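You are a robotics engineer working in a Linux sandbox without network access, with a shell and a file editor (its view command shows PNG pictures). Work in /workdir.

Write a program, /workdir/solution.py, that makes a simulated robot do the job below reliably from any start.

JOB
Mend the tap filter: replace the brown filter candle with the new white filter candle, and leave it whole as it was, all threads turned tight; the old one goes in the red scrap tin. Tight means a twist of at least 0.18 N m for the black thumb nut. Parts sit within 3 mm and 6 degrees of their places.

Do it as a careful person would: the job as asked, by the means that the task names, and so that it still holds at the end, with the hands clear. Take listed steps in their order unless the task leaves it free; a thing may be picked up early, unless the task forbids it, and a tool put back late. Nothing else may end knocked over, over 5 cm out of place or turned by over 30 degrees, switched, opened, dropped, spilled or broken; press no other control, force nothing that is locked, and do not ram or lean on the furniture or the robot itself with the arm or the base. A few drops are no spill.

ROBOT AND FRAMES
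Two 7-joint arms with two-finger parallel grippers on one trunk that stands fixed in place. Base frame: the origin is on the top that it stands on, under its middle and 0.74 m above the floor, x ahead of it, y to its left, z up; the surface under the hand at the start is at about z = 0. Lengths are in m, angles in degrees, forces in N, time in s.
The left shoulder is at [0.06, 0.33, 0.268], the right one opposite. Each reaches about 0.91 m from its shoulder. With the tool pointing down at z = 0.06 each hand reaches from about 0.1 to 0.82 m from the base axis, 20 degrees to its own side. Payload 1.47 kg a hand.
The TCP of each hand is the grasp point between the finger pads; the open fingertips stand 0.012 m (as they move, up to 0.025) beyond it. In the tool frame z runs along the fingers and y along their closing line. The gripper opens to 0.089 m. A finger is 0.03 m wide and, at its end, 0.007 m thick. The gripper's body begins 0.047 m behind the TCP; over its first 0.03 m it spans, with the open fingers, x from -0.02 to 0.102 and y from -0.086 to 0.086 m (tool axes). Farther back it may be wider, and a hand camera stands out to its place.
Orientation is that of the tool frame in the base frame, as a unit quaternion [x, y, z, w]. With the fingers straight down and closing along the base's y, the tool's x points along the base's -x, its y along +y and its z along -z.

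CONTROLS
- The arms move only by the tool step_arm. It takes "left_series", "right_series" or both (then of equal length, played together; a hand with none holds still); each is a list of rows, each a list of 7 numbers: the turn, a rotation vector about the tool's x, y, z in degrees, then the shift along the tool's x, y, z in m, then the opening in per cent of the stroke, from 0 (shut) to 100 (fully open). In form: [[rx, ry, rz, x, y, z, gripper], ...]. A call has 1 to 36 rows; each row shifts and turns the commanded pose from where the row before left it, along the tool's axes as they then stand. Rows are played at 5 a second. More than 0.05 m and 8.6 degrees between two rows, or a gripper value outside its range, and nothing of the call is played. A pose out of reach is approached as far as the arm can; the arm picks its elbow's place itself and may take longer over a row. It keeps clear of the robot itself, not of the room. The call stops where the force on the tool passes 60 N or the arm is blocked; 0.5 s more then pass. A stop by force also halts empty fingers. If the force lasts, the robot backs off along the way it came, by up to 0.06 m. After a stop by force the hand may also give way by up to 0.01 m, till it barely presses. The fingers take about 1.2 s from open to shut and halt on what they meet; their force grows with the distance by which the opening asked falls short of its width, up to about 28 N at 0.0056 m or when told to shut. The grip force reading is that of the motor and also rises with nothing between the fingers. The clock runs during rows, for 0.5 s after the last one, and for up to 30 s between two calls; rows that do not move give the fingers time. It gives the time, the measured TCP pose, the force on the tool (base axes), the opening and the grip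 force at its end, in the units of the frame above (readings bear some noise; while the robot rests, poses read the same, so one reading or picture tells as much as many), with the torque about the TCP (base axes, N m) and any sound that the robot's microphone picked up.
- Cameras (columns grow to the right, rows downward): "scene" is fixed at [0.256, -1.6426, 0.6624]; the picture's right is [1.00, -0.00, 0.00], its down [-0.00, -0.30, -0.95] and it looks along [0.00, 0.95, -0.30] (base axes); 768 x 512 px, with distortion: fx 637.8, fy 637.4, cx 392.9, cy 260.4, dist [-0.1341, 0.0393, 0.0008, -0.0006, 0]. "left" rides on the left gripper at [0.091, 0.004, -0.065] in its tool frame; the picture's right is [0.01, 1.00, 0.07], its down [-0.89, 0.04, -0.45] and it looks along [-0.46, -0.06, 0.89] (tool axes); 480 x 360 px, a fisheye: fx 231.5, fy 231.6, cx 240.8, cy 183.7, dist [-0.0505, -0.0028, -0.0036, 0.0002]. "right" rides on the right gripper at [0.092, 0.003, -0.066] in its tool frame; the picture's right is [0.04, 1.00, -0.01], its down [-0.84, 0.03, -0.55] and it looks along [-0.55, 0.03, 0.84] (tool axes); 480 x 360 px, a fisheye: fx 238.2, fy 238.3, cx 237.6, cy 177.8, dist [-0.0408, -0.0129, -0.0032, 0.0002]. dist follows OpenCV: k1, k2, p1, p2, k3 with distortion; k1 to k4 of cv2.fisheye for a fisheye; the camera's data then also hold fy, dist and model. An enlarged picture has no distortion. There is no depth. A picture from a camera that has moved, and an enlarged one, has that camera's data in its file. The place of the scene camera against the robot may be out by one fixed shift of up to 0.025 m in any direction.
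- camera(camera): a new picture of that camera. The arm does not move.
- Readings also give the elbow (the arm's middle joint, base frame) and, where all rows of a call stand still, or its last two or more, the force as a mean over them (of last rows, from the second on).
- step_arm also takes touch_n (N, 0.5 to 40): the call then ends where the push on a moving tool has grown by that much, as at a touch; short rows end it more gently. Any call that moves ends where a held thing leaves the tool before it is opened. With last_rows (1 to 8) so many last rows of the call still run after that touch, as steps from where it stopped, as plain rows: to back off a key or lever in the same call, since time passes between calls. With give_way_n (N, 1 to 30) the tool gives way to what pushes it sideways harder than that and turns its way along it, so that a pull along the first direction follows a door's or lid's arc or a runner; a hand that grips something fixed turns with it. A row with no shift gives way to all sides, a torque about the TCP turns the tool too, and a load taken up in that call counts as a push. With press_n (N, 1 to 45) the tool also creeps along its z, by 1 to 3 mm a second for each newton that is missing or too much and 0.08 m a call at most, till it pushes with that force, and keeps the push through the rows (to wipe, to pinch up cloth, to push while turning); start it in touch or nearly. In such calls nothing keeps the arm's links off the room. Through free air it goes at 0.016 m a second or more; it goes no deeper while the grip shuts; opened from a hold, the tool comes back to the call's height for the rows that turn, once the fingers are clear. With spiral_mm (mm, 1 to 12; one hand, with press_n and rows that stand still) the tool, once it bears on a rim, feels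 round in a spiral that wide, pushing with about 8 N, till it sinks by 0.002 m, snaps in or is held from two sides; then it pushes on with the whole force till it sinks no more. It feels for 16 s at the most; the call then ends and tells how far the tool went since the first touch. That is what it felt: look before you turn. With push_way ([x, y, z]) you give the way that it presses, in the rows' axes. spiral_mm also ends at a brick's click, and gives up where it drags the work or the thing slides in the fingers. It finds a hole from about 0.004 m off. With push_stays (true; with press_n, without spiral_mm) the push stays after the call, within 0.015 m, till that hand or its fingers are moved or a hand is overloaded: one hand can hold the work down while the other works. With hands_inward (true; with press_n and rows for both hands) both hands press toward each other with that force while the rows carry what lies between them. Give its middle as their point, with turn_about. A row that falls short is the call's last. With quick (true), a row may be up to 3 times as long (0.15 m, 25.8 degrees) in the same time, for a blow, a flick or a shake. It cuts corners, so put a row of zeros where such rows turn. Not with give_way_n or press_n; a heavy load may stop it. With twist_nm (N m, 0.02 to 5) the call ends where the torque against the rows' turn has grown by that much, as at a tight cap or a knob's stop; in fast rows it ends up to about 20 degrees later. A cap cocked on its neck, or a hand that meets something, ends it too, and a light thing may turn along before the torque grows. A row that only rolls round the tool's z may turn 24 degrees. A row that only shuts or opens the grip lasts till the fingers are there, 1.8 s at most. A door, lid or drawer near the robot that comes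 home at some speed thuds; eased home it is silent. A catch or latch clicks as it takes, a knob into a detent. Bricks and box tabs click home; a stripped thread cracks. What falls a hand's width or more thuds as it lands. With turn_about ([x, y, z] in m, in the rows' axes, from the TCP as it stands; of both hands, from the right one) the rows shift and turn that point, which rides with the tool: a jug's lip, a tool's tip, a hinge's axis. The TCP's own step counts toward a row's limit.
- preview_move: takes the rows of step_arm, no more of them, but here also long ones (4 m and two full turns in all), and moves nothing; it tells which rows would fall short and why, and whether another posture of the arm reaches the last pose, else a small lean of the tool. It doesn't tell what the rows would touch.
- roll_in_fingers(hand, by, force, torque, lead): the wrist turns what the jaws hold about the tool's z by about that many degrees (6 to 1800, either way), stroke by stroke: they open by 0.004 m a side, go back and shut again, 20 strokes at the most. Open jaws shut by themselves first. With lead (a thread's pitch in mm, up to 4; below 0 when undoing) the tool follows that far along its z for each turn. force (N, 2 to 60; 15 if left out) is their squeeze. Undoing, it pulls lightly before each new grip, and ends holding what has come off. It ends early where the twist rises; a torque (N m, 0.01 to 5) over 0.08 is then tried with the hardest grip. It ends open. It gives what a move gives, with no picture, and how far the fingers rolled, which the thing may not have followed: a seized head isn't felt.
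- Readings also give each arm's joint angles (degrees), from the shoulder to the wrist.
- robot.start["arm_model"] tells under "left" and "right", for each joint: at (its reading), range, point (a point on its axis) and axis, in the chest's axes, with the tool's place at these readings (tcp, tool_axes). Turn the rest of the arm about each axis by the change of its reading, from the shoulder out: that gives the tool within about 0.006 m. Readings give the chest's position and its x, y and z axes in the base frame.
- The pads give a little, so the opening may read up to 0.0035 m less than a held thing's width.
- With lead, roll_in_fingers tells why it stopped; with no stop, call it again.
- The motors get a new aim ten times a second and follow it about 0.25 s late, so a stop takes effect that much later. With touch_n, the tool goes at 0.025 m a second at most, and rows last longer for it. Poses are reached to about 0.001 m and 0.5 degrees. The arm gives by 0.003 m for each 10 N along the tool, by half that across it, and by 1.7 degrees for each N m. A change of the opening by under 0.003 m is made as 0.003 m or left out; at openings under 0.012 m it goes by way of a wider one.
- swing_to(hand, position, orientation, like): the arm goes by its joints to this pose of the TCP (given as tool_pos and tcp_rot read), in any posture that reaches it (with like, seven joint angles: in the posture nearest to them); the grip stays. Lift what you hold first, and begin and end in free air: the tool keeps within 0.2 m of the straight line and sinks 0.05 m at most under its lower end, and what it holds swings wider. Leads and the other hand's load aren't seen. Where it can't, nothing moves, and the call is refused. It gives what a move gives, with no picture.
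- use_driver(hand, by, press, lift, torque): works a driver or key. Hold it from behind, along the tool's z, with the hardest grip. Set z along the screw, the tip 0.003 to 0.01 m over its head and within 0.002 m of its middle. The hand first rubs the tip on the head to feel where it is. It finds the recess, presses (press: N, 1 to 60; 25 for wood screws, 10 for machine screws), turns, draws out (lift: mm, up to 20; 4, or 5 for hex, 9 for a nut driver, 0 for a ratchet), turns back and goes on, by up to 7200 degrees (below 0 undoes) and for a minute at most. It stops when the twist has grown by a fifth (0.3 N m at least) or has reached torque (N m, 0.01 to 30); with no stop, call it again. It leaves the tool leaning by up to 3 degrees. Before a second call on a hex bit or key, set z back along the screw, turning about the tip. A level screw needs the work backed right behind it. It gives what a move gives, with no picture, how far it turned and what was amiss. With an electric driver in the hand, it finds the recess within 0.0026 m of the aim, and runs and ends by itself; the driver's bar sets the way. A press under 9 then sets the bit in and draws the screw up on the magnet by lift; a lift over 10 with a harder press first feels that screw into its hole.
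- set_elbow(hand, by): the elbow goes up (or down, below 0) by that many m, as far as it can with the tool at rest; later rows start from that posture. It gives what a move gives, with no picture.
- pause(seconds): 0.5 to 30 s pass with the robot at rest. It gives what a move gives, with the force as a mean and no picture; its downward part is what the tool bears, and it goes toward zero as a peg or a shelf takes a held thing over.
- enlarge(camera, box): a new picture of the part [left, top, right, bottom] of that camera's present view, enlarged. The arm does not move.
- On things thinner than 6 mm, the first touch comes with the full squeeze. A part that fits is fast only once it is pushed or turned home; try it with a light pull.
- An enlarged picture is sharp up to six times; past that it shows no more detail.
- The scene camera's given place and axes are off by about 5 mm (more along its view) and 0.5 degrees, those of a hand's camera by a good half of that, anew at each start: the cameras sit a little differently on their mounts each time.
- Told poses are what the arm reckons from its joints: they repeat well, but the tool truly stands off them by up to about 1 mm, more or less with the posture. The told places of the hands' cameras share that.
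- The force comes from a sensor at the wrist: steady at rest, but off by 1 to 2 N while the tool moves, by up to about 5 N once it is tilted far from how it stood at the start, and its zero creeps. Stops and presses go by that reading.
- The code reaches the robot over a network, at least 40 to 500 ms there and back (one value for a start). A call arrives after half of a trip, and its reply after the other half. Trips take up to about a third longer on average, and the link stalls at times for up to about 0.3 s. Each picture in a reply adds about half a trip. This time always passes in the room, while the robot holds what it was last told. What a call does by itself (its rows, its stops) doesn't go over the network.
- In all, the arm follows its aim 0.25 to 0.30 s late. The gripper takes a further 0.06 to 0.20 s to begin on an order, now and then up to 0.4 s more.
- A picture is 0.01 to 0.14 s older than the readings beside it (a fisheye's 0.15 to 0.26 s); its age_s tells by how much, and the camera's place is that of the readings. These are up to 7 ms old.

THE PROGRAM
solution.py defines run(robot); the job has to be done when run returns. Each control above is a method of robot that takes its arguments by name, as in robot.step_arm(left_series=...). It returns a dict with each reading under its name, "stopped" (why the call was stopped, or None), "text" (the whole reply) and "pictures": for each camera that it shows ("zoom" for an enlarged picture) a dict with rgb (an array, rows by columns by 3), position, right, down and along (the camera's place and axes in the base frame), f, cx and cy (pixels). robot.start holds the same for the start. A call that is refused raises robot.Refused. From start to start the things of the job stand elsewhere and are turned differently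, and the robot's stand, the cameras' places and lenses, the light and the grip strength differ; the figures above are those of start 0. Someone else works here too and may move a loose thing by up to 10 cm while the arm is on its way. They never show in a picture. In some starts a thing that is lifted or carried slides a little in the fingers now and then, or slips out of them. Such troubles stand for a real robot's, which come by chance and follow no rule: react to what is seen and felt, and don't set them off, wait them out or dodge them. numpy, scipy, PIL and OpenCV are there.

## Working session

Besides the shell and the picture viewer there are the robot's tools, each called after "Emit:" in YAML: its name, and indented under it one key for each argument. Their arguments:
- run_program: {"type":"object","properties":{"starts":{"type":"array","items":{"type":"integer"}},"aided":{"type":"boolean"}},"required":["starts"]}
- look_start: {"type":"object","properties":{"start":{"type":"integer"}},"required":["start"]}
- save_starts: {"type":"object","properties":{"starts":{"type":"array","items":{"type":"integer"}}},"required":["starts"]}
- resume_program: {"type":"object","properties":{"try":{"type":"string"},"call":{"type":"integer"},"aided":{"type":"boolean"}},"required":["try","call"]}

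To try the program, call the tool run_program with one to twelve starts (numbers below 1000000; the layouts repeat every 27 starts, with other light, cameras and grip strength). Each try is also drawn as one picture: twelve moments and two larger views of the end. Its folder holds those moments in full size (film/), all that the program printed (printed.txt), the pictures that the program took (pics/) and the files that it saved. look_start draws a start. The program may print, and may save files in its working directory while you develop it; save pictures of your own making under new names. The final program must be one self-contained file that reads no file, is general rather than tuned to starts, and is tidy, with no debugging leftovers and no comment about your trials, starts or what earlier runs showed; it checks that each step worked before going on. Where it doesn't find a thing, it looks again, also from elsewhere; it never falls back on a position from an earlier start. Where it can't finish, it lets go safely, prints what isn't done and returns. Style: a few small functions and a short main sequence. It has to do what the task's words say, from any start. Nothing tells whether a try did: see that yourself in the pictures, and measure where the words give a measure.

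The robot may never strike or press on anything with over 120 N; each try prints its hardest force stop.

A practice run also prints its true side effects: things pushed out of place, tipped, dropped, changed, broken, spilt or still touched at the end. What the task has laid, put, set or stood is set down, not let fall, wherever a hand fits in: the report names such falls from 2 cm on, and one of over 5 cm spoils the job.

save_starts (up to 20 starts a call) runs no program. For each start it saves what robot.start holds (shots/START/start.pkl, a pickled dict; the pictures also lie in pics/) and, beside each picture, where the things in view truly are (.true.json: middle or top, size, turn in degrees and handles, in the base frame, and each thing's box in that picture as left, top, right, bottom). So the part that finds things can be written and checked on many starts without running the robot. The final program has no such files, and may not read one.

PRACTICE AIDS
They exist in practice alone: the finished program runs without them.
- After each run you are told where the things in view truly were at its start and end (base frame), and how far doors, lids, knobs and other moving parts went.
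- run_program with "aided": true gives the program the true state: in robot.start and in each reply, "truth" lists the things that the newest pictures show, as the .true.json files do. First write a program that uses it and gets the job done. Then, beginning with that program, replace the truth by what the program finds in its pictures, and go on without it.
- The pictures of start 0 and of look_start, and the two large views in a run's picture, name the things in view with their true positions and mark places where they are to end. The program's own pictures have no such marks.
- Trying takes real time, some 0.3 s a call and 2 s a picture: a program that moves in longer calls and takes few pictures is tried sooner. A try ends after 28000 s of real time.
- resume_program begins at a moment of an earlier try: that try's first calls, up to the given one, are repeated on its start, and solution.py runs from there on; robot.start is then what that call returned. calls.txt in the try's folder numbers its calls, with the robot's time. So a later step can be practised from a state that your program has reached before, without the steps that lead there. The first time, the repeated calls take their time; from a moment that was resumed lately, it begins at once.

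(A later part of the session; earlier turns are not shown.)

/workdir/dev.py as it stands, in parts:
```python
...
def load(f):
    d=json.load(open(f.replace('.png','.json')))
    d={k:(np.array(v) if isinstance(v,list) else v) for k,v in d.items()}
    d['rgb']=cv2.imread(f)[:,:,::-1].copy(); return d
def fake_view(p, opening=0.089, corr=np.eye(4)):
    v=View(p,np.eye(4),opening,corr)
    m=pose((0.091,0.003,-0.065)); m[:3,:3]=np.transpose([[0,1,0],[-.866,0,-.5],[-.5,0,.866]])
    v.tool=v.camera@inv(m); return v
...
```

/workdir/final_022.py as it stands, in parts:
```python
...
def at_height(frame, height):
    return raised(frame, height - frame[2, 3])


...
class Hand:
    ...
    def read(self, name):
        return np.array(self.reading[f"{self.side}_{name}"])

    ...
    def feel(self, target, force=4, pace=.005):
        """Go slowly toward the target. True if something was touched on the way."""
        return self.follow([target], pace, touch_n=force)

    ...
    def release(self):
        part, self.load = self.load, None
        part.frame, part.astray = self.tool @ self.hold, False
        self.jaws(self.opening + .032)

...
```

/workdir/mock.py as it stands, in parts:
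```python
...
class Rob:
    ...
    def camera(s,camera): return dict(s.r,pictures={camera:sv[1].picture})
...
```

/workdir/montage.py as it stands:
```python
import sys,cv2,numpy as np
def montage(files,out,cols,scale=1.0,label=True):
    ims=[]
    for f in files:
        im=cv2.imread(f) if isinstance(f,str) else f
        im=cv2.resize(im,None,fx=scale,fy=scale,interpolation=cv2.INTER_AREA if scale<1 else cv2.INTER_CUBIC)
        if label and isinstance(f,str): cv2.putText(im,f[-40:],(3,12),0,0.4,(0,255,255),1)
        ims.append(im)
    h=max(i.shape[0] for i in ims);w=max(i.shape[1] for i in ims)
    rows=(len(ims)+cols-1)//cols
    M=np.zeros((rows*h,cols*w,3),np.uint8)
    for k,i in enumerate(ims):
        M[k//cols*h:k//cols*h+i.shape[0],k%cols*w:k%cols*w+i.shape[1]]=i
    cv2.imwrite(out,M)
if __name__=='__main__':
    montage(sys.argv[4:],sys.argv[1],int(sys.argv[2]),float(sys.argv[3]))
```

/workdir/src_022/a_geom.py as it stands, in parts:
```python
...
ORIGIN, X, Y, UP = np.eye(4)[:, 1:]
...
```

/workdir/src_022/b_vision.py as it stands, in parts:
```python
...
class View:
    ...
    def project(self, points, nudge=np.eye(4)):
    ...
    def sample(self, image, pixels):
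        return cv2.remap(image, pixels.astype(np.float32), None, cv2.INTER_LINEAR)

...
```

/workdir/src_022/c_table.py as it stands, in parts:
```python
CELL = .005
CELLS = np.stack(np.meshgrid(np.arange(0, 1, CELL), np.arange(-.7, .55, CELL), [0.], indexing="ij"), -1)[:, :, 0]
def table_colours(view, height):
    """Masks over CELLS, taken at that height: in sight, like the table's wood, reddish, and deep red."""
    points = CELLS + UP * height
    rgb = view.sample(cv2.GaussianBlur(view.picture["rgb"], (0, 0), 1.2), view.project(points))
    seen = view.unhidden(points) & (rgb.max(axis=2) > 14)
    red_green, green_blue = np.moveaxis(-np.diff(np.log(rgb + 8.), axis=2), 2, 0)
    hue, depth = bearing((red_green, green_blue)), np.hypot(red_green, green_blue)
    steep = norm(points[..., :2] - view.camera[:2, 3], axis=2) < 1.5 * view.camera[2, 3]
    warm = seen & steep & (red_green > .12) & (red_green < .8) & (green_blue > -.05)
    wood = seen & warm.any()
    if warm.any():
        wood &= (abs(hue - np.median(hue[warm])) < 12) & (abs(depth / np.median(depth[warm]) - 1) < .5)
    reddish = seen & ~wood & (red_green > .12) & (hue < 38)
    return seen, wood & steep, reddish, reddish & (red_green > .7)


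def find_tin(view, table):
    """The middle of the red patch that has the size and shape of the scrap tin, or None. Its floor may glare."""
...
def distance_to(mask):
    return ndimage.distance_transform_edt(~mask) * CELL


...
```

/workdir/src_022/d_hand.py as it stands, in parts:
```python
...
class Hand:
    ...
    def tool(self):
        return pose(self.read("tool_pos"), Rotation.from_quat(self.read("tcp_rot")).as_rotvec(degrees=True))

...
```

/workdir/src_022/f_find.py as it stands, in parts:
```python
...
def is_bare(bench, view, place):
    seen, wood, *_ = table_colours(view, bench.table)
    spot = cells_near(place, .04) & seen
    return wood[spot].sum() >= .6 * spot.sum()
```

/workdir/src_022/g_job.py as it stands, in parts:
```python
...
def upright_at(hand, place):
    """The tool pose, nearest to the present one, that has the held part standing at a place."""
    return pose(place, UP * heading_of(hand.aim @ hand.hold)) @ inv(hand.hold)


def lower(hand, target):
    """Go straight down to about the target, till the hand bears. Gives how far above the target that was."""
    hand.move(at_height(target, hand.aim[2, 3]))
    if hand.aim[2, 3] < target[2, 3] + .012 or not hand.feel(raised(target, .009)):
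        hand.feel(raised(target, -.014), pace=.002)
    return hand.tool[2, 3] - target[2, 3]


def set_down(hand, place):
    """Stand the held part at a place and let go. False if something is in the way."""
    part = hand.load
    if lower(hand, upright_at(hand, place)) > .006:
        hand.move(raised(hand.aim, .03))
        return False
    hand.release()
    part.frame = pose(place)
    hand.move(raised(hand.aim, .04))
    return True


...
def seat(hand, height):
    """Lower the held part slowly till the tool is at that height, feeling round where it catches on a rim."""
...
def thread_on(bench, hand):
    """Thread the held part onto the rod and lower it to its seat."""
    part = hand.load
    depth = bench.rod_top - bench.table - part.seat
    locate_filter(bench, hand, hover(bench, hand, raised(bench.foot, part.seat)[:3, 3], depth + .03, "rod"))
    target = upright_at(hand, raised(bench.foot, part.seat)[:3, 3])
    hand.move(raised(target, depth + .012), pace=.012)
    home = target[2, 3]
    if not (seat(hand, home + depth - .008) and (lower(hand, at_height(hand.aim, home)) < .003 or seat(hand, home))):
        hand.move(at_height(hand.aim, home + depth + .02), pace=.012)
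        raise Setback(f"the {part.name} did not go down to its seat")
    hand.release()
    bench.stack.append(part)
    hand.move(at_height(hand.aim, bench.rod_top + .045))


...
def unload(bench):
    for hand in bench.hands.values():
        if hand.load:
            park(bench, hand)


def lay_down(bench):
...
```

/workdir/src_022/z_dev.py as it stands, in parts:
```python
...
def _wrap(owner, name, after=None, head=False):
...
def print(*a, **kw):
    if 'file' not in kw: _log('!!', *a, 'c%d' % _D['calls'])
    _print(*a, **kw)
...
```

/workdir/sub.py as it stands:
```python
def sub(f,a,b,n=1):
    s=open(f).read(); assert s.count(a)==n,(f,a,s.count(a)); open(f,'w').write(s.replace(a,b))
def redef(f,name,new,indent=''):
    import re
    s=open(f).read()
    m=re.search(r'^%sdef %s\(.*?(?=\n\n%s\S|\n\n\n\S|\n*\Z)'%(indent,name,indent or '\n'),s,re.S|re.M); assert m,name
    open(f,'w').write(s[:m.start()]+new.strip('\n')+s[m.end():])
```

```bash
cd /workdir && nproc && python3 - <<'E'
from dev import *
for n in ('195','203','212'):
    print(n, fake_view(load(f'runs/022_start1035/pics/{n}_right.png')).tool[:3,3].round(3))
E
ls runs | wc -l; ls runs | cut -c1-3 | uniq -c | tr '\n' ' '; find runs -name '*_left.png' -o -name '*_right.png' | wc -l
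cat > t30.py <<'E'
from dev import *
import os
from multiprocessing import Pool
def one(run):
    out=[]
    files=sorted(glob.glob(f'runs/{run}/pics/*_left.png')+glob.glob(f'runs/{run}/pics/*_right.png'))
    for f in files:
        v=fake_view(load(f),.06)
        seen,wood,reddish,red=table_colours(v,.016)
        filled = ndimage.binary_fill_holes(ndimage.binary_closing(reddish, iterations=2))
        patches, count = ndimage.label(ndimage.binary_opening(filled, iterations=2))
        for patch in (patches == index + 1 for index in range(count)):
            middle, sides, _ = cv2.minAreaRect(CELLS[patch][:, :2].astype(np.float32))
            if not (.08<min(sides)<.15 and .12<max(sides)<.2 and red[patch].mean()>.1): continue
            d=distance_to(patch); ring=(d>.015)&(d<.04)
            out.append((run,os.path.basename(f),*middle,min(sides),max(sides),red[patch].mean(),patch.sum()*CELL**2/np.prod(sides),
                        wood[ring].mean(),wood[ring].sum()/max(seen[ring].sum(),1),norm(middle-v.camera[:2,3])/v.camera[2,3]))
    return out
runs=[r for r in sorted(os.listdir('runs')) if r[:3] in ('014','015','016','017','020','021','022')]
with Pool(2) as P: R=sum(P.map(one,runs),[])
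pickle.dump(R,open('v/tins.pkl','wb')); print(len(runs),len(R))
E
time timeout 570 python3 t30.py
```

```text
2
195 [ 0.458 -0.228  0.128]
203 [ 0.092 -0.461  0.131]
212 [ 0.094 -0.462  0.129]
158
      1 003       1 004       3 005       1 006       8 007       3 008      12 009      12 010      12 011      10 012      12 013      12 014      12 015      12 016      12 017       4 018       1 019       6 020      12 021      12 022 8077
78 2455
real	2m55.841s
user	4m11.083s
sys	1m1.744s
```

```bash
cd /workdir && cat > t31.py <<'E'
import pickle, numpy as np
R=pickle.load(open('v/tins.pkl','rb'))
runs=np.array([r[0] for r in R]); A=np.array([r[2:] for r in R])
ok=(A[:,2]>.092)&(A[:,2]<.14)&(A[:,3]>.13)&(A[:,3]<.185)&(A[:,5]>.85)
err=np.zeros(len(A))
for r in set(runs):
    m=runs==r; c=np.median(A[m&ok,:2],axis=0); err[m]=np.linalg.norm(A[m,:2]-c,axis=1)
true=err<.04
np.set_printoptions(precision=3,suppress=True,linewidth=160)
print('accepted',ok.sum(),'of them false',(ok&~true).sum(),'; near misses false',(~ok&~true).sum(),'true rejected',(~ok&true).sum())
print('cols: x y short long red fill ringwood ringwood/seen slope')
print('true accepted pct',*[f'\n{p} {np.percentile(A[ok&true][:,2:],p,axis=0)} err {np.percentile(err[ok&true],p):.3f}' for p in (0,1,5,25,50,95,99,100)])
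for i in np.where(ok&~true)[0]: print('ACC',R[i][:2],A[i],round(err[i],3))
f=~true
print('false: ring wood pct',np.percentile(A[f,6],[50,90,99,100]),np.percentile(A[f,7],[50,90,99,100]))
for i in np.where(f&(A[:,6]>.15))[0][:30]: print(R[i][:2],A[i],round(err[i],3))
E
python3 t31.py
```

```text
accepted 1203 of them false 19 ; near misses false 284 true rejected 968
cols: x y short long red fill ringwood ringwood/seen slope
true accepted pct 
0 [0.093 0.13  0.339 0.85  0.239 0.459 0.009] err 0.000 
1 [0.105 0.134 0.419 0.852 0.425 0.557 0.103] err 0.000 
5 [0.109 0.143 0.635 0.864 0.588 0.779 0.214] err 0.001 
25 [0.115 0.159 0.824 0.909 0.785 0.911 0.458] err 0.002 
50 [0.12  0.166 0.94  0.948 0.915 0.992 0.724] err 0.003 
95 [0.136 0.181 0.999 0.996 1.    1.    1.096] err 0.011 
99 [0.139 0.184 1.    1.028 1.    1.    1.323] err 0.028 
100 [0.14  0.185 1.    1.048 1.    1.    1.73 ] err 0.039
ACC ('014_start16', '042_right.png') [ 0.355 -0.623  0.13   0.135  0.889  0.873  0.     0.     2.633] 0.35
ACC ('014_start23', '271_left.png') [ 0.601 -0.534  0.097  0.168  0.213  0.918  0.     0.     1.964] 0.551
ACC ('014_start23', '284_left.png') [ 0.518 -0.548  0.103  0.13   0.194  0.93   0.     0.     1.959] 0.581
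ACC ('014_start24', '143_right.png') [ 0.399 -0.424  0.131  0.163  0.902  0.877  0.     0.     2.741] 0.04
ACC ('015_start23', '316_left.png') [ 0.6   -0.535  0.095  0.168  0.377  0.925  0.     0.     1.96 ] 0.552
ACC ('015_start23', '415_right.png') [ 0.57  -0.62   0.14   0.18   0.88   0.95   0.     0.     1.908] 0.64
ACC ('015_start28', '144_right.png') [ 0.478 -0.627  0.108  0.141  0.916  0.902  0.     0.     2.544] 0.397
ACC ('015_start28', '317_right.png') [ 0.48  -0.628  0.106  0.139  0.922  0.912  0.     0.     2.547] 0.399
ACC ('015_start28', '324_right.png') [ 0.48  -0.628  0.106  0.139  0.925  0.907  0.     0.     2.547] 0.399
ACC ('015_start28', '392_right.png') [ 0.462 -0.63   0.12   0.175  0.921  0.936  0.     0.     2.481] 0.394
ACC ('015_start32', '162_right.png') [ 0.741 -0.569  0.103  0.134  0.834  0.973  0.     0.     2.582] 0.433
ACC ('016_start20', '163_left.png') [ 0.373 -0.63   0.12   0.145  0.924  0.97   0.     0.     2.481] 0.457
ACC ('016_start23', '357_left.png') [ 0.603 -0.537  0.102  0.163  0.238  0.944  0.     0.     1.977] 0.554
ACC ('016_start23', '370_left.png') [ 0.56  -0.523  0.092  0.166  0.374  0.916  0.     0.     1.964] 0.547
ACC ('017_start1008', '256_right.png') [ 0.868 -0.435  0.095  0.131  0.725  0.897  0.     0.     2.487] 0.442
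ACC ('021_start1015', '052_right.png') [ 0.3   -0.627  0.125  0.17   0.44   0.882  0.     0.     2.631] 0.347
ACC ('021_start1018', '430_right.png') [ 0.485 -0.391  0.095  0.132  0.937  0.854  0.39   0.581  1.46 ] 0.047
ACC ('021_start1019', '474_right.png') [ 0.247 -0.622  0.135  0.185  0.899  0.93   0.     0.     2.548] 0.442
ACC ('022_start1027', '393_right.png') [ 0.462 -0.635  0.116  0.173  0.856  0.938  0.     0.     2.474] 0.401
false: ring wood pct [0.    0.517 0.667 0.961] [0.    0.977 1.    1.   ]
('014_start10', '131_right.png') [ 0.466 -0.471  0.096  0.168  0.96   0.694  0.635  0.997  0.668] 0.046
('014_start10', '233_right.png') [ 0.47  -0.449  0.09   0.169  0.927  0.841  0.26   0.377  1.596] 0.043
('014_start10', '295_right.png') [ 0.464 -0.467  0.098  0.161  0.932  0.676  0.637  0.989  0.622] 0.047
('014_start10', '374_right.png') [ 0.464 -0.47   0.097  0.163  0.936  0.662  0.619  0.989  0.665] 0.047
('014_start13', '354_left.png') [0.616 0.104 0.084 0.151 0.861 0.698 0.613 0.985 0.42 ] 0.05
('014_start15', '012_left.png') [0.346 0.484 0.148 0.152 0.261 0.641 0.436 0.832 0.805] 0.973
('014_start16', '130_right.png') [ 0.261 -0.236  0.087  0.125  0.988  0.782  0.465  1.     0.945] 0.048
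('014_start16', '218_left.png') [ 0.263 -0.236  0.082  0.163  0.962  0.843  0.299  0.474  1.818] 0.048
('014_start16', '395_right.png') [ 0.259 -0.231  0.084  0.124  0.968  0.831  0.564  1.     0.904] 0.054
('014_start23', '028_left.png') [0.623 0.004 0.096 0.141 0.86  0.827 0.578 1.    0.562] 0.046
('014_start23', '123_left.png') [0.627 0.003 0.086 0.136 0.914 0.85  0.494 1.    0.664] 0.042
('014_start23', '347_right.png') [0.627 0.01  0.085 0.13  0.971 0.844 0.67  1.    0.455] 0.04
('014_start23', '526_left.png') [0.626 0.009 0.084 0.146 0.846 0.781 0.492 1.    0.629] 0.041
('014_start24', '253_right.png') [ 0.383 -0.385  0.117  0.159  0.409  0.681  0.685  0.957  0.346] 0.079
('014_start24', '400_right.png') [ 0.406 -0.396  0.14   0.144  0.391  0.667  0.628  0.968  0.759] 0.056
('014_start30', '268_right.png') [ 0.227 -0.291  0.085  0.176  0.943  0.725  0.255  0.406  1.628] 0.045
('014_start46', '012_left.png') [0.224 0.509 0.095 0.134 0.459 0.684 0.517 0.517 0.812] 0.953
('014_start46', '148_right.png') [ 0.571 -0.38   0.092  0.168  0.932  0.741  0.232  0.384  1.65 ] 0.046
('014_start6', '012_left.png') [0.69  0.28  0.113 0.127 0.348 0.594 0.235 0.237 1.006] 0.713
('015_start15', '016_left.png') [0.354 0.485 0.145 0.177 0.271 0.608 0.46  0.89  0.815] 0.973
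('015_start23', '134_left.png') [0.624 0.003 0.088 0.136 0.898 0.825 0.5   0.996 0.643] 0.044
('015_start23', '401_right.png') [0.627 0.01  0.085 0.13  0.966 0.86  0.667 1.    0.454] 0.04
('015_start23', '498_left.png') [ 0.62  -0.002  0.084  0.158  0.885  0.821  0.627  0.969  1.057] 0.05
('015_start23', '590_left.png') [0.625 0.002 0.088 0.141 0.86  0.781 0.491 1.    0.675] 0.044
('015_start27', '057_right.png') [ 0.402 -0.26   0.081  0.15   0.964  0.627  0.621  0.994  0.398] 0.056
('015_start28', '032_right.png') [ 0.269 -0.234  0.082  0.179  0.988  0.692  0.253  0.447  1.58 ] 0.051
('015_start28', '144_right.png') [ 0.264 -0.231  0.082  0.188  0.465  0.48   0.592  0.905  1.059] 0.057
('015_start29', '154_right.png') [ 0.187 -0.272  0.093  0.182  0.952  0.734  0.264  0.377  1.425] 0.047
('015_start29', '286_right.png') [ 0.232 -0.349  0.087  0.147  0.187  0.477  0.318  0.411  1.147] 0.042
('015_start30', '286_right.png') [ 0.227 -0.291  0.085  0.176  0.952  0.729  0.258  0.409  1.621] 0.045
```

```bash
cd /workdir && cat sub.py; python3 - <<'E'
import glob,collections,numpy as np,re
D=collections.defaultdict(list)
for f in sorted(glob.glob('runs/*/log.txt')):
    if f[5:8] not in ('013','014','015','016','018','019','020'): continue
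    ctx=''
    for l in open(f):
        if l.startswith('#'): ctx=re.sub(r' (left|right) hand| c\d+ t\d+','',l.strip('# \n')); 
        if l.startswith('##'): top=ctx
        if l.startswith(' = lower'): D[top+' / '+ctx].append((float(l.split()[-1]),f[5:-8]))
for k,v in sorted(D.items()):
    a=np.array([x[0] for x in v]); print(f'{k:48s}',len(a),np.percentile(a,[0,5,50,95,100]).round(1),min(v)[1])
E
grep -n "find_tin" src/*.py mock.py
```

```text
def sub(f,a,b,n=1):
    s=open(f).read(); assert s.count(a)==n,(f,a,s.count(a)); open(f,'w').write(s.replace(a,b))
def redef(f,name,new,indent=''):
    import re
    s=open(f).read()
    m=re.search(r'^%sdef %s\(.*?(?=\n\n%s\S|\n\n\n\S|\n*\Z)'%(indent,name,indent or '\n'),s,re.S|re.M); assert m,name
    open(f,'w').write(s[:m.start()]+new.strip('\n')+s[m.end():])
check_filter / steady                            4 [-0.9 -0.9 -0.6 -0.4 -0.4] 018_start1001
measure / hand_over                              15 [-1.5 -1.4 -0.6  0.4  0.6] 013_start18
measure / measure                                9 [-1.5 -1.1 -0.2  0.2  0.2] 013_start18
measure / park                                   37 [-2.  -1.4 -0.5  0.5  0.7] 013_start9
measure / put_on_rod                             38 [-3.4 -1.4 -0.4 15.  62.2] 013_start9
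measure / steady                                 20 [-1.3 -1.3 -0.8  0.   0.3] 013_start17
put_on clear tube / hand_over                    1 [2.4 2.4 2.4 2.4 2.4] 016_start21
put_on clear tube / park                         4 [-0.7 -0.6  0.4  0.6  0.6] 014_start23
put_on clear tube / thread_on                    43 [-1.4 -0.9 -0.4  0.2  0.6] 018_start1002
put_on lid / hand_over                           1 [-3.8 -3.8 -3.8 -3.8 -3.8] 015_start24
put_on lid / thread_on                           43 [-1.5 -1.1 -0.3 19.9 22.8] 020_start43
put_on thumb nut / hand_over                     1 [0.8 0.8 0.8 0.8 0.8] 014_start16
put_on thumb nut / thread_on                     40 [-1.9 -1.7 -0.4  1.   1.8] 020_start43
put_on white candle / hand_over                  1 [-6.1 -6.1 -6.1 -6.1 -6.1] 016_start10
put_on white candle / park                       2 [-0.2 -0.2 -0.2 -0.1 -0.1] 016_start21
put_on white candle / thread_on                  44 [-0.9 -0.6  0.2  1.  31.3] 016_start45
scrap brown candle / hand_over                   5 [-2.8 -2.4 -0.3  1.5  1.9] 015_start23
scrap brown candle / park                        1 [0.1 0.1 0.1 0.1 0.1] 016_start21
scrap brown candle / scrap brown candle          43 [-1.2 -1.2 -0.5  0.1  1.5] 016_start35
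take_off clear tube / hand_over                  3 [-1.7 -1.4  0.9  1.3  1.4] 015_start23
take_off clear tube / park                       48 [-1.1 -1.  -0.2  1.   3.4] 014_start30
take_off lid / hand_over                         1 [2. 2. 2. 2. 2.] 016_start10
take_off lid / park                              45 [-2.2 -1.8 -1.2 -0.5  1.9] 020_start42
take_off thumb nut / hand_over                   1 [0.8 0.8 0.8 0.8 0.8] 014_start16
take_off thumb nut / park                        45 [-1.8 -1.3 -0.3  0.4  2.8] 014_start13
tighten / steady                                 41 [-2.2 -1.6 -1.  -0.1  0.3] 015_start32
touch_table / touch_table                        58 [-4.3 -3.9  2.8  4.9  5.4] 014_start16
unscrew / steady                                 46 [-2.1 -1.7 -0.8 -0.2  0.3] 015_start32
src/c_table.py:22:def find_tin(view, table):
src/f_find.py:26:    tins = [tin for tin in (find_tin(view, 0) for view in views) if tin is not None]
src/g_job.py:260:    tin = next((tin for tin in (find_tin(view, bench.table) for view in views) if tin is not None), None)
src/z_dev.py:84:_wrap(_G, 'find_tin', lambda r, *a: [r if r is None else r.round(3)])
```

```bash
cd /workdir && python3 - <<'E'
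from sub import *
redef('src/c_table.py','find_tin','''
def tins_in(view, table):
    """Yield the middles of red patches amid wood that have the size and shape of the tin. Its floor may glare."""
    _, wood, reddish, red = table_colours(view, table + .02)
    filled = ndimage.binary_fill_holes(ndimage.binary_closing(reddish, iterations=2))
    patches, count = ndimage.label(ndimage.binary_opening(filled, iterations=2))
    for patch in (patches == index + 1 for index in range(count)):
        middle, sides, _ = cv2.minAreaRect(CELLS[patch][:, :2].astype(np.float32))
        if (.092 < min(sides) < .14 and .13 < max(sides) < .185 and patch.sum() * CELL ** 2 > .85 * np.prod(sides)
                and red[patch].mean() > .1 and wood[abs(distance_to(patch) - .028) < .012].mean() > .4):
            yield np.array([*middle, 0])
''')
sub('src/f_find.py',"tins = [tin for tin in (find_tin(view, 0) for view in views) if tin is not None]","tins = [tin for view in views for tin in tins_in(view, 0)]")
g='src/g_job.py'
sub(g,"tin = next((tin for tin in (find_tin(view, bench.table) for view in views) if tin is not None), None)",
      "tin = next((tin for view in views for tin in tins_in(view, bench.table) if norm(tin - bench.tin) < .2), None)")
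sub(g,'''    """Stand the held part at a place and let go. False if something is in the way."""
    part = hand.load
    if lower(hand, upright_at(hand, place)) > .006:
''','''    """Stand the held part at a place and let go. False if something is in the way or nothing bears it."""
    part = hand.load
    if not -.011 < lower(hand, upright_at(hand, place)) < .006:
''')
sub(g,'''    if not (seat(hand, home + depth - .008) and (lower(hand, at_height(hand.aim, home)) < .003 or seat(hand, home))):
''','''    if seat(hand, home + depth - .008) and lower(hand, at_height(hand.aim, home)) > .003:
        seat(hand, home)
    if not -.011 < hand.tool[2, 3] - home < .0035:
''')
sub(g,'''        if hand.load:
            hand.feel(at_height(hand.aim, bench.table))
            hand.release()
''','''        if hand.load and hand.feel(at_height(hand.aim, bench.table)):
            hand.release()
''')
sub('src/z_dev.py',"_wrap(_G, 'find_tin', lambda r, *a: [r if r is None else r.round(3)])\n","")
E
diff -r src src_022
cat > t32.py <<'E'
from dev import *
import os, collections
from multiprocessing import Pool
old={}; exec(open('final_022.py').read(),old)
def one(run):
    files=sorted(glob.glob(f'runs/{run}/pics/*_left.png')+glob.glob(f'runs/{run}/pics/*_right.png'))[2:6]
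    V=[fake_view(load(f)) for f in files]
    new=[t for v in V for t in tins_in(v,0)]; o=[t for t in (old['find_tin'](v,0) for v in V) if t is not None]
    return run,len(o),len(new),(np.ptp(new,axis=0).max() if new else 0)
runs=[r for r in sorted(os.listdir('runs')) if r[:3] in ('011','012','013','014','015','016','017','020','021','022')]
with Pool(2) as P: R=P.map(one,runs)
print(sorted(collections.Counter((a,b) for _,a,b,_ in R).items()), max(r[3] for r in R))
print([r for r in R if r[2]<2])
E
python3 t32.py
```

```text
diff -r src/c_table.py src_022/c_table.py
22,24c22,24
< def tins_in(view, table):
<     """Yield the middles of red patches amid wood that have the size and shape of the tin. Its floor may glare."""
<     _, wood, reddish, red = table_colours(view, table + .02)
---
> def find_tin(view, table):
>     """The middle of the red patch that has the size and shape of the scrap tin, or None. Its floor may glare."""
>     _, _, reddish, red = table_colours(view, table + .02)
29,31c29,32
<         if (.092 < min(sides) < .14 and .13 < max(sides) < .185 and patch.sum() * CELL ** 2 > .85 * np.prod(sides)
<                 and red[patch].mean() > .1 and wood[abs(distance_to(patch) - .028) < .012].mean() > .4):
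<             yield np.array([*middle, 0])
---
>         if (.092 < min(sides) < .14 and .13 < max(sides) < .185 and red[patch].mean() > .1
>                 and patch.sum() * CELL ** 2 > .85 * np.prod(sides)):
>             return np.array([*middle, 0])
>     return None
diff -r src/f_find.py src_022/f_find.py
26c26
<     tins = [tin for view in views for tin in tins_in(view, 0)]
---
>     tins = [tin for tin in (find_tin(view, 0) for view in views) if tin is not None]
diff -r src/g_job.py src_022/g_job.py
70c70
<     """Stand the held part at a place and let go. False if something is in the way or nothing bears it."""
---
>     """Stand the held part at a place and let go. False if something is in the way."""
72c72
<     if not -.011 < lower(hand, upright_at(hand, place)) < .006:
---
>     if lower(hand, upright_at(hand, place)) > .006:
128,130c128
<     if seat(hand, home + depth - .008) and lower(hand, at_height(hand.aim, home)) > .003:
<         seat(hand, home)
<     if not -.011 < hand.tool[2, 3] - home < .0035:
---
>     if not (seat(hand, home + depth - .008) and (lower(hand, at_height(hand.aim, home)) < .003 or seat(hand, home))):
262c260
<     tin = next((tin for view in views for tin in tins_in(view, bench.table) if norm(tin - bench.tin) < .2), None)
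---
>     tin = next((tin for tin in (find_tin(view, bench.table) for view in views) if tin is not None), None)
286c284,285
<         if hand.load and hand.feel(at_height(hand.aim, bench.table)):
---
>         if hand.load:
>             hand.feel(at_height(hand.aim, bench.table))
diff -r src/z_dev.py src_022/z_dev.py
83a84
> _wrap(_G, 'find_tin', lambda r, *a: [r if r is None else r.round(3)])
[((0, 0), 1), ((1, 1), 21), ((2, 2), 33), ((3, 3), 41), ((4, 4), 16)] 0.5541814267635345
[('011_start13', 1, 1, np.float64(0.0)), ('011_start3', 1, 1, np.float64(0.0)), ('012_start13', 1, 1, np.float64(0.0)), ('013_start10', 1, 1, np.float64(0.0)), ('013_start2', 1, 1, np.float64(0.0)), ('013_start23', 1, 1, np.float64(0.0)), ('013_start7', 1, 1, np.float64(0.0)), ('014_start10', 1, 1, np.float64(0.0)), ('014_start13', 1, 1, np.float64(0.0)), ('014_start15', 1, 1, np.float64(0.0)), ('014_start23', 1, 1, np.float64(0.0)), ('015_start15', 1, 1, np.float64(0.0)), ('015_start31', 1, 1, np.float64(0.0)), ('016_start10', 1, 1, np.float64(0.0)), ('016_start13', 1, 1, np.float64(0.0)), ('017_start1002', 1, 1, np.float64(0.0)), ('017_start1009', 1, 1, np.float64(0.0)), ('020_start42', 1, 1, np.float64(0.0)), ('021_start1013', 1, 1, np.float64(0.0)), ('021_start1017', 1, 1, np.float64(0.0)), ('022_start1029', 0, 0, 0), ('022_start1036', 1, 1, np.float64(0.0))]
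```

```bash
cd /workdir && cat > t33.py <<'E'
from dev import *
import os
R=pickle.load(open('v/tins.pkl','rb'))
runs=[r for r in sorted(os.listdir('runs')) if r[:3] in ('011','012','013','014','015','016','017','020','021','022')]
show=[]
for run in runs:
    files=sorted(glob.glob(f'runs/{run}/pics/*_left.png')+glob.glob(f'runs/{run}/pics/*_right.png'))[2:6]
    new=[(f,t) for f in files for t in tins_in(fake_view(load(f)),0)]
    if new and np.ptp([t for _,t in new],axis=0).max()>.03: print(run,[(f[-13:],t.round(3)) for f,t in new]); show+=[f for f,_ in new]
    if len(new)<2:
        print(run)
        for r in R:
            if r[0]==run and any(f.endswith(r[1]) for f in files): print('    ',r[1],np.round(r[2:],3))
    if run=='022_start1029': show+=files
montage(show[:12],'v/m.png',4,.8)
E
python3 t33.py
```

```text
011_start13
011_start3
012_start13
012_start7 [('/009_left.png', array([0.781, 0.017, 0.   ])), ('022_right.png', array([0.227, 0.485, 0.   ]))]
013_start10
013_start2
013_start23
013_start7
014_start10
     017_right.png [ 0.516 -0.466  0.131  0.174  0.954  0.973  1.     1.     0.385]
014_start13
     009_left.png [0.65  0.136 0.119 0.183 0.897 0.949 1.    1.    0.571]
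     012_left.png [0.65  0.137 0.123 0.19  0.901 0.889 0.682 0.974 0.857]
     017_right.png [0.656 0.143 0.133 0.185 0.907 0.916 1.    1.    0.832]
014_start15
     012_left.png [0.346 0.484 0.148 0.152 0.261 0.641 0.436 0.832 0.805]
     017_right.png [ 0.562 -0.465  0.123  0.169  0.926  0.942  1.     1.     0.383]
     021_right.png [ 0.58  -0.43   0.099  0.184  0.918  0.723  0.614  0.995  0.947]
014_start23
     009_left.png [0.673 0.012 0.13  0.174 0.899 0.959 0.998 0.998 0.582]
     017_right.png [0.671 0.016 0.137 0.171 0.931 0.953 1.    1.    0.606]
015_start15
     016_left.png [0.354 0.485 0.145 0.177 0.271 0.608 0.46  0.89  0.815]
     024_right.png [ 0.562 -0.465  0.123  0.17   0.927  0.93   1.     1.     0.386]
     028_right.png [ 0.58  -0.43   0.099  0.184  0.905  0.727  0.625  0.997  0.948]
015_start31
     014_left.png [ 0.494 -0.426  0.138  0.191  0.97   0.9    0.796  0.833  0.952]
     017_left.png [0.43  0.475 0.12  0.16  0.22  0.516 0.476 0.863 0.856]
     025_right.png [ 0.489 -0.429  0.12   0.166  0.867  1.035  0.97   0.97   0.328]
016_start10
     024_right.png [ 0.517 -0.465  0.136  0.174  0.954  0.943  1.     1.     0.385]
016_start13
     013_left.png [0.651 0.137 0.119 0.177 0.91  0.971 1.    1.    0.573]
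     016_left.png [0.65  0.139 0.122 0.19  0.9   0.915 0.692 0.986 0.855]
     024_right.png [0.656 0.143 0.132 0.189 0.902 0.904 1.    1.    0.835]
017_start1002
     016_left.png [ 0.194 -0.261  0.15   0.161  0.945  0.849  0.858  0.862  0.69 ]
     024_right.png [ 0.201 -0.255  0.141  0.142  0.958  0.92   0.614  0.807  0.659]
     028_right.png [ 0.197 -0.257  0.128  0.153  0.981  0.927  0.892  0.909  0.281]
017_start1009
     018_left.png [ 0.516 -0.465  0.145  0.191  1.     0.92   0.946  0.946  1.253]
     025_right.png [ 0.515 -0.464  0.122  0.166  0.992  0.98   1.     1.     0.379]
020_start42
     013_left.png [0.919 0.19  0.095 0.149 0.288 0.566 0.093 0.093 1.13 ]
     016_left.png [ 0.56  -0.459  0.128  0.199  0.956  0.888  0.816  0.816  1.291]
     025_right.png [ 0.566 -0.462  0.117  0.166  0.988  0.961  1.     1.     0.375]
021_start1013
     013_left.png [ 0.436 -0.339  0.121  0.186  0.911  0.954  0.988  0.988  0.756]
     024_right.png [ 0.438 -0.344  0.117  0.169  0.419  0.964  1.     1.     0.25 ]
     028_right.png [ 0.441 -0.34   0.114  0.179  0.967  0.754  0.748  1.     0.636]
021_start1017
     019_left.png [ 0.2   -0.201  0.119  0.188  0.971  0.928  0.904  0.904  0.587]
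     019_left.png [0.814 0.443 0.092 0.178 0.884 0.644 0.319 0.502 1.356]
     030_right.png [ 0.205 -0.197  0.119  0.186  0.946  0.877  0.897  0.897  0.161]
022_start1029
022_start1036
     024_right.png [ 0.52  -0.466  0.133  0.177  0.944  0.978  1.     1.     0.384]
```

View /workdir/v/m.png

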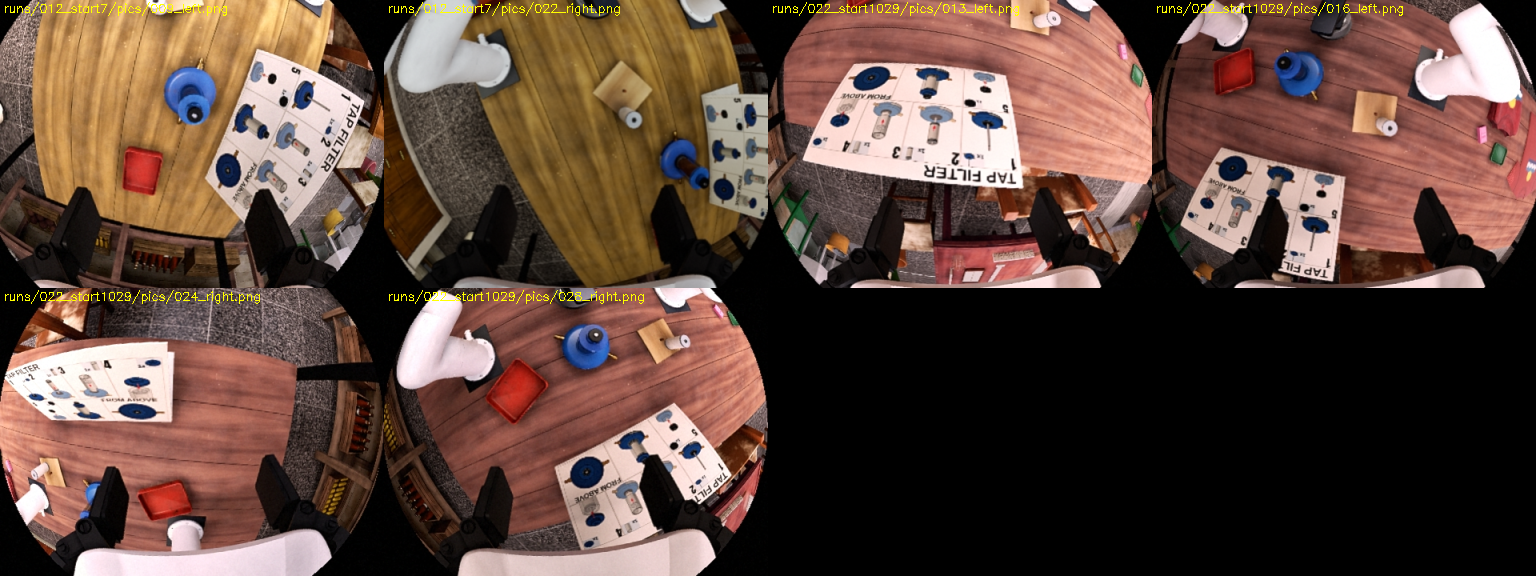

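```bash
cd /workdir && ls shots | tr '\n' ' '; cat > t34.py <<'E'
from dev import *
ims=[]
for f in ['runs/022_start1029/pics/016_left.png','runs/022_start1029/pics/028_right.png','runs/021_start1013/pics/024_right.png','runs/021_start1017/pics/030_right.png','runs/012_start7/pics/022_right.png']:
    v=fake_view(load(f)); pts=CELLS+UP*.02
    rgb=v.sample(cv2.GaussianBlur(v.picture['rgb'],(0,0),1.2),v.project(pts))
    seen,wood,reddish,red=table_colours(v,.02)
    rg,gb=np.moveaxis(-np.diff(np.log(rgb+8.),axis=2),2,0)
    print(f,np.median(rg[wood]).round(2),np.median(gb[wood]).round(2))
    m=np.zeros_like(rgb); m[seen]=60; m[wood]=(0,140,0); m[reddish]=(255,0,255); m[red]=(0,0,255)
    ims+=[rgb[:,:,::-1].copy(),m,cv2.applyColorMap(np.clip(rg*128,0,255).astype('u1'),cv2.COLORMAP_JET)]
montage(ims,'v/m.png',6,1.0)
E
python3 t34.py
```

```text
0 1 10 11 12 13 14 15 16 17 18 19 2 20 21 22 23 24 25 26 3 4 5 6 7 8 9 runs/022_start1029/pics/016_left.png 0.52 0.1
runs/022_start1029/pics/028_right.png 0.5 0.13
runs/021_start1013/pics/024_right.png 0.35 0.27
runs/021_start1017/pics/030_right.png 0.32 0.54
runs/012_start7/pics/022_right.png 0.29 0.77
```

View /workdir/v/m.png

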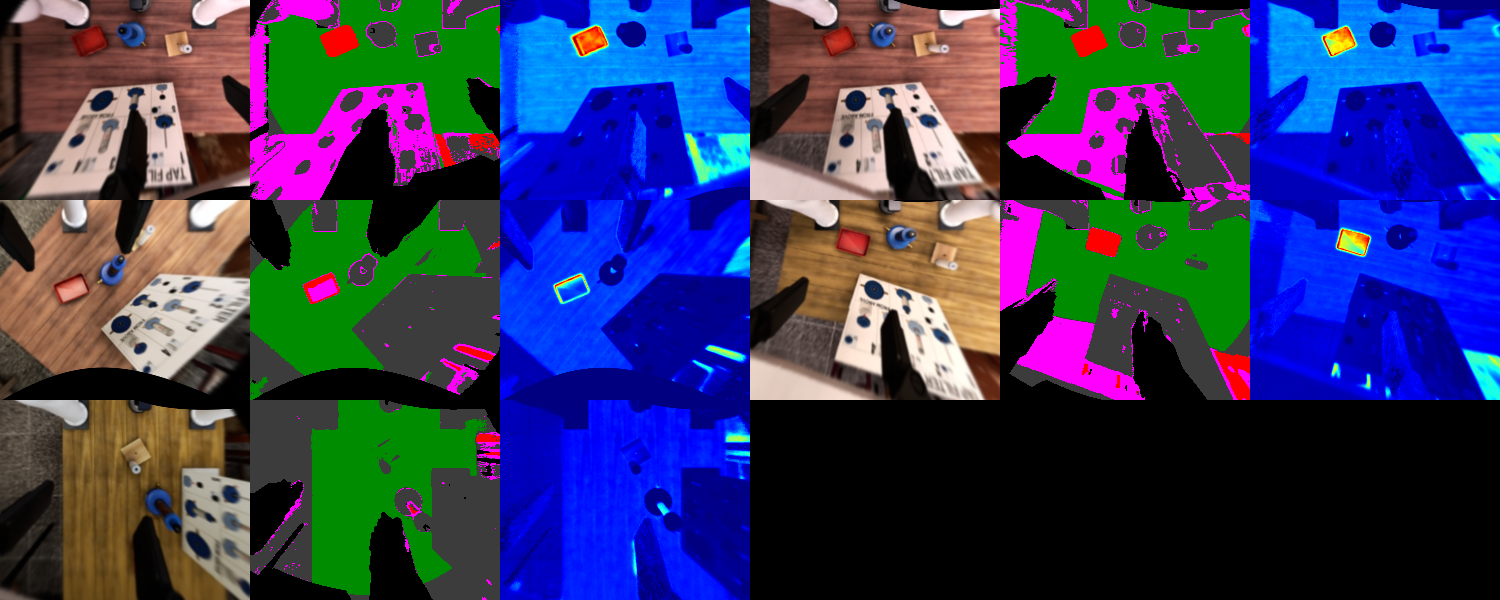

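Emit:
save_starts:
  starts: [5000,5001,5002,5003,5004,5005,5006,5007,5008,5009,5010,5011,5012,5013,5014,5015,5016,5017,5018,5019]

```text
shots/5000: start.pkl, pics/000_scene.true.json, pics/000_right.true.json, pics/000_left.true.json
shots/5001: start.pkl, pics/000_scene.true.json, pics/000_right.true.json, pics/000_left.true.json
shots/5002: start.pkl, pics/000_scene.true.json, pics/000_right.true.json, pics/000_left.true.json
shots/5003: start.pkl, pics/000_scene.true.json, pics/000_right.true.json, pics/000_left.true.json
shots/5004: start.pkl, pics/000_scene.true.json, pics/000_right.true.json, pics/000_left.true.json
shots/5005: start.pkl, pics/000_scene.true.json, pics/000_right.true.json, pics/000_left.true.json
shots/5006: start.pkl, pics/000_scene.true.json, pics/000_right.true.json, pics/000_left.true.json
shots/5007: start.pkl, pics/000_scene.true.json, pics/000_right.true.json, pics/000_left.true.json
shots/5008: start.pkl, pics/000_scene.true.json, pics/000_right.true.json, pics/000_left.true.json
shots/5009: start.pkl, pics/000_scene.true.json, pics/000_right.true.json, pics/000_left.true.json
shots/5010: start.pkl, pics/000_scene.true.json, pics/000_right.true.json, pics/000_left.true.json
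shots/5011: start.pkl, pics/000_scene.true.json, pics/000_right.true.json, pics/000_left.true.json
shots/5012: start.pkl, pics/000_scene.true.json, pics/000_right.true.json, pics/000_left.true.json
shots/5013: start.pkl, pics/000_scene.true.json, pics/000_right.true.json, pics/000_left.true.json
shots/5014: start.pkl, pics/000_scene.true.json, pics/000_right.true.json, pics/000_left.true.json
shots/5015: start.pkl, pics/000_scene.true.json, pics/000_right.true.json, pics/000_left.true.json
shots/5016: start.pkl, pics/000_scene.true.json, pics/000_right.true.json, pics/000_left.true.json
shots/5017: start.pkl, pics/000_scene.true.json, pics/000_right.true.json, pics/000_left.true.json
shots/5018: start.pkl, pics/000_scene.true.json, pics/000_right.true.json, pics/000_left.true.json
shots/5019: start.pkl, pics/000_scene.true.json, pics/000_right.true.json, pics/000_left.true.json
```

```bash
cd /workdir && cat > t35.py <<'E'
from dev import *
import os
from multiprocessing import Pool
def patches_of(v,h):
    seen,wood,reddish,red=table_colours(v,h)
    rgb=v.sample(cv2.GaussianBlur(v.picture['rgb'],(0,0),1.2),v.project(CELLS+UP*h))
    rg,gb=np.moveaxis(-np.diff(np.log(rgb+8.),axis=2),2,0)
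    redness=rg*reddish
    for level in (0,.6,.75,.9,1.05,1.2):
        filled = ndimage.binary_fill_holes(ndimage.binary_closing(redness>level, iterations=2))
        patches, count = ndimage.label(ndimage.binary_opening(filled, iterations=2))
        for patch in (patches == index + 1 for index in range(count)):
            middle, sides, _ = cv2.minAreaRect(CELLS[patch][:, :2].astype(np.float32))
            if not (.08<min(sides)<.16 and .115<max(sides)<.21): continue
            ring=abs(distance_to(patch)-.028)<.012
            yield (level,*middle,min(sides),max(sides),red[patch].mean(),patch.sum()*CELL**2/np.prod(sides),wood[ring].mean())
def one(run):
    files=sorted(glob.glob(f'{run}/pics/*_left.png')+glob.glob(f'{run}/pics/*_right.png'))
    if run[5:8] in ('011','012','013','014'): files=files[:6]
    out=[]
    for i,f in enumerate(files):
        v=fake_view(load(f),.089 if i<6 else .05)
        out+=[(run,os.path.basename(f),i,*v.tool[:3,3],*p) for p in patches_of(v,.02 if i<6 else .016)]
    return out
runs=['runs/'+r for r in sorted(os.listdir('runs')) if r[:3] in ('011','012','013','014','015','016','017','020','021','022')]
with Pool(2) as P: R=sum(P.map(one,runs,1),[])
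pickle.dump(R,open('v/tins2.pkl','wb')); print(len(runs),len(R))
E
time timeout 575 python3 t35.py
```

```text
112 13062
real	2m57.866s
user	4m49.483s
sys	0m54.363s
```

```bash
cd /workdir && cat > t36.py <<'E'
import pickle, numpy as np, collections
R=pickle.load(open('v/tins2.pkl','rb'))
runs=np.array([r[0] for r in R]); A=np.array([r[2:] for r in R])
idx,tx,ty,tz,level,x,y,short,long_,red,fill,ring=A.T
np.set_printoptions(precision=3,suppress=True,linewidth=160)
base=(short>.092)&(short<.14)&(long_>.13)&(long_<.185)&(fill>.85)&(red>.1)&(ring>.4)
err=np.zeros(len(A)); over=np.zeros(len(A),bool)
for r in set(runs):
    m=runs==r; c=np.median(np.c_[x,y][m&base],axis=0); err[m]=np.hypot(x[m]-c[0],y[m]-c[1]); over[m]=(np.hypot(tx[m]-c[0],ty[m]-c[1])<.07)&(tz[m]<.16)
true=err<.06
for l in sorted(set(level)):
    m=(level==l)&(err<.015)&(idx>=2)&(idx<6)&(fill>.8)
    print(l,m.sum(),'short',np.percentile(short[m],[0,5,50,95,100]),'long',np.percentile(long_[m],[0,5,50,95,100]))
def report(name,ok):
    cnt=collections.Counter(len(set(idx[(runs==r)&ok&true&(idx>=2)&(idx<6)])) for r in set(runs))
    hov=collections.Counter(len(set(idx[(runs==r)&ok&true&over])) for r in set(runs[over]))
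    print(name,'survey views',sorted(cnt.items()),'over tin',sorted(hov.items()),'false',len(set(zip(runs[ok&~true],idx[ok&~true]))),'err',np.percentile(err[ok&true],[50,95,99,100]))
    for i in np.where(ok&~true)[0][:6]: print('     ',R[i][:2],A[i,4:])
report('level0',base&(level==0))
for ls in ((.9,),(.75,),(1.05,.75),(.9,0),(1.2,.9,.6),(1.2,.9,.6,0),(1.05,.75,0)):
    report(ls,base&np.isin(level,ls))
E
python3 t36.py
```

```text
0.0 326 short [0.088 0.106 0.121 0.143 0.156] long [0.135 0.148 0.167 0.191 0.21 ]
0.6 346 short [0.083 0.106 0.12  0.138 0.157] long [0.135 0.147 0.166 0.191 0.21 ]
0.75 344 short [0.081 0.105 0.118 0.134 0.153] long [0.135 0.144 0.163 0.185 0.197]
0.9 326 short [0.09  0.103 0.115 0.13  0.149] long [0.13  0.142 0.161 0.179 0.189]
1.05 295 short [0.085 0.099 0.112 0.125 0.141] long [0.13  0.14  0.159 0.173 0.184]
1.2 249 short [0.092 0.096 0.108 0.12  0.133] long [0.12  0.137 0.156 0.17  0.177]
level0 survey views [(0, 1), (1, 22), (2, 32), (3, 41), (4, 16)] over tin [(0, 26), (1, 26), (2, 11), (3, 2)] false 1 err [0.004 0.011 0.02  0.04 ]
      ('runs/012_start7', '022_right.png') [0.    0.227 0.485 0.107 0.131 0.395 0.855 0.505]
(0.9,) survey views [(1, 7), (2, 38), (3, 44), (4, 23)] over tin [(0, 44), (1, 19), (2, 2)] false 0 err [0.004 0.01  0.015 0.028]
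(0.75,) survey views [(1, 12), (2, 22), (3, 54), (4, 24)] over tin [(0, 35), (1, 24), (2, 6)] false 0 err [0.004 0.011 0.018 0.037]
(1.05, 0.75) survey views [(1, 5), (2, 18), (3, 59), (4, 30)] over tin [(0, 35), (1, 23), (2, 7)] false 0 err [0.004 0.011 0.018 0.037]
(0.9, 0) survey views [(1, 2), (2, 27), (3, 56), (4, 27)] over tin [(0, 24), (1, 28), (2, 10), (3, 3)] false 1 err [0.004 0.011 0.018 0.04 ]
      ('runs/012_start7', '022_right.png') [0.    0.227 0.485 0.107 0.131 0.395 0.855 0.505]
(1.2, 0.9, 0.6) survey views [(1, 2), (2, 19), (3, 61), (4, 30)] over tin [(0, 31), (1, 25), (2, 8), (3, 1)] false 0 err [0.004 0.011 0.016 0.037]
(1.2, 0.9, 0.6, 0) survey views [(1, 2), (2, 18), (3, 62), (4, 30)] over tin [(0, 22), (1, 29), (2, 9), (3, 5)] false 1 err [0.004 0.011 0.018 0.04 ]
      ('runs/012_start7', '022_right.png') [0.    0.227 0.485 0.107 0.131 0.395 0.855 0.505]
(1.05, 0.75, 0) survey views [(1, 2), (2, 19), (3, 61), (4, 30)] over tin [(0, 23), (1, 28), (2, 10), (3, 4)] false 1 err [0.004 0.011 0.018 0.04 ]
      ('runs/012_start7', '022_right.png') [0.    0.227 0.485 0.107 0.131 0.395 0.855 0.505]
```

```bash
cd /workdir && python3 - <<'E'
from sub import *
c='src/c_table.py'
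sub(c,'"""Masks over CELLS, taken at that height: in sight, like the table\'s wood, reddish, and deep red."""',
      '"""For CELLS at that height: which are in sight, which are like the table\'s wood, and how red the others are."""')
sub(c,'''    reddish = seen & ~wood & (red_green > .12) & (hue < 38)
    return seen, wood & steep, reddish, reddish & (red_green > .7)
''','''    return seen, wood & steep, red_green * (seen & ~wood & (hue < 38))
''')
redef(c,'tins_in','''
def patches_of(mask):
    filled = ndimage.binary_fill_holes(ndimage.binary_closing(mask, iterations=2))
    labels, count = ndimage.label(ndimage.binary_opening(filled, iterations=2))
    return [labels == index + 1 for index in range(count)]


def tins_in(view, table):
    """Yield the middles of red patches amid wood that have the size and shape of the tin. Its floor may glare."""
    _, wood, redness = table_colours(view, table + .02)
    for patch in chain.from_iterable(patches_of(redness > level) for level in (1.05, .75, .12)):
        middle, sides, _ = cv2.minAreaRect(CELLS[patch][:, :2].astype(np.float32))
        if (.092 < min(sides) < .14 and .13 < max(sides) < .185 and patch.sum() * CELL ** 2 > .85 * np.prod(sides)
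                and (redness[patch] > .7).mean() > .1 and wood[abs(distance_to(patch) - .028) < .012].mean() > .4):
            yield np.array([*middle, 0])
''')
sub('src/f_find.py',"seen, wood, *_ = table_colours","seen, wood, _ = table_colours")
E
grep -n "table_colours\|tins_in\|find_tin" src/*.py mock.py; python3 t32.py; ./build.sh && timeout 400 python3 mock.py | tail; ./build.sh final; awk 'length>120' solution.py | wc -l; python3 -m pyflakes solution.py 2>&1 | head
```

```text
src/c_table.py:6:def table_colours(view, height):
src/c_table.py:27:def tins_in(view, table):
src/c_table.py:29:    _, wood, redness = table_colours(view, table + .02)
src/f_find.py:22:    bench.free = np.any([ndimage.binary_opening(ndimage.binary_closing(table_colours(view, 0)[1]), iterations=2)
src/f_find.py:26:    tins = [tin for view in views for tin in tins_in(view, 0)]
src/f_find.py:219:    seen, wood, _ = table_colours(view, bench.table)
src/g_job.py:262:    tin = next((tin for view in views for tin in tins_in(view, bench.table) if norm(tin - bench.tin) < .2), None)
[((0, 6), 1), ((1, 3), 1), ((1, 4), 2), ((1, 5), 9), ((1, 6), 1), ((1, 7), 8), ((2, 4), 4), ((2, 5), 3), ((2, 6), 11), ((2, 7), 5), ((2, 8), 9), ((2, 9), 1), ((3, 7), 2), ((3, 8), 16), ((3, 9), 14), ((3, 10), 7), ((3, 11), 2), ((4, 11), 13), ((4, 12), 3)] 0.5541814267635345
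[]
1424 solution.py
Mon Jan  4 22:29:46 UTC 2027
Setback: the lid left the fingers.
Setback: the thumb nut left the fingers.
Setback: the thumb nut left the fingers.
1320 solution.py
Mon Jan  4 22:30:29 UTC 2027
0
python3.13: No module named pyflakes
```

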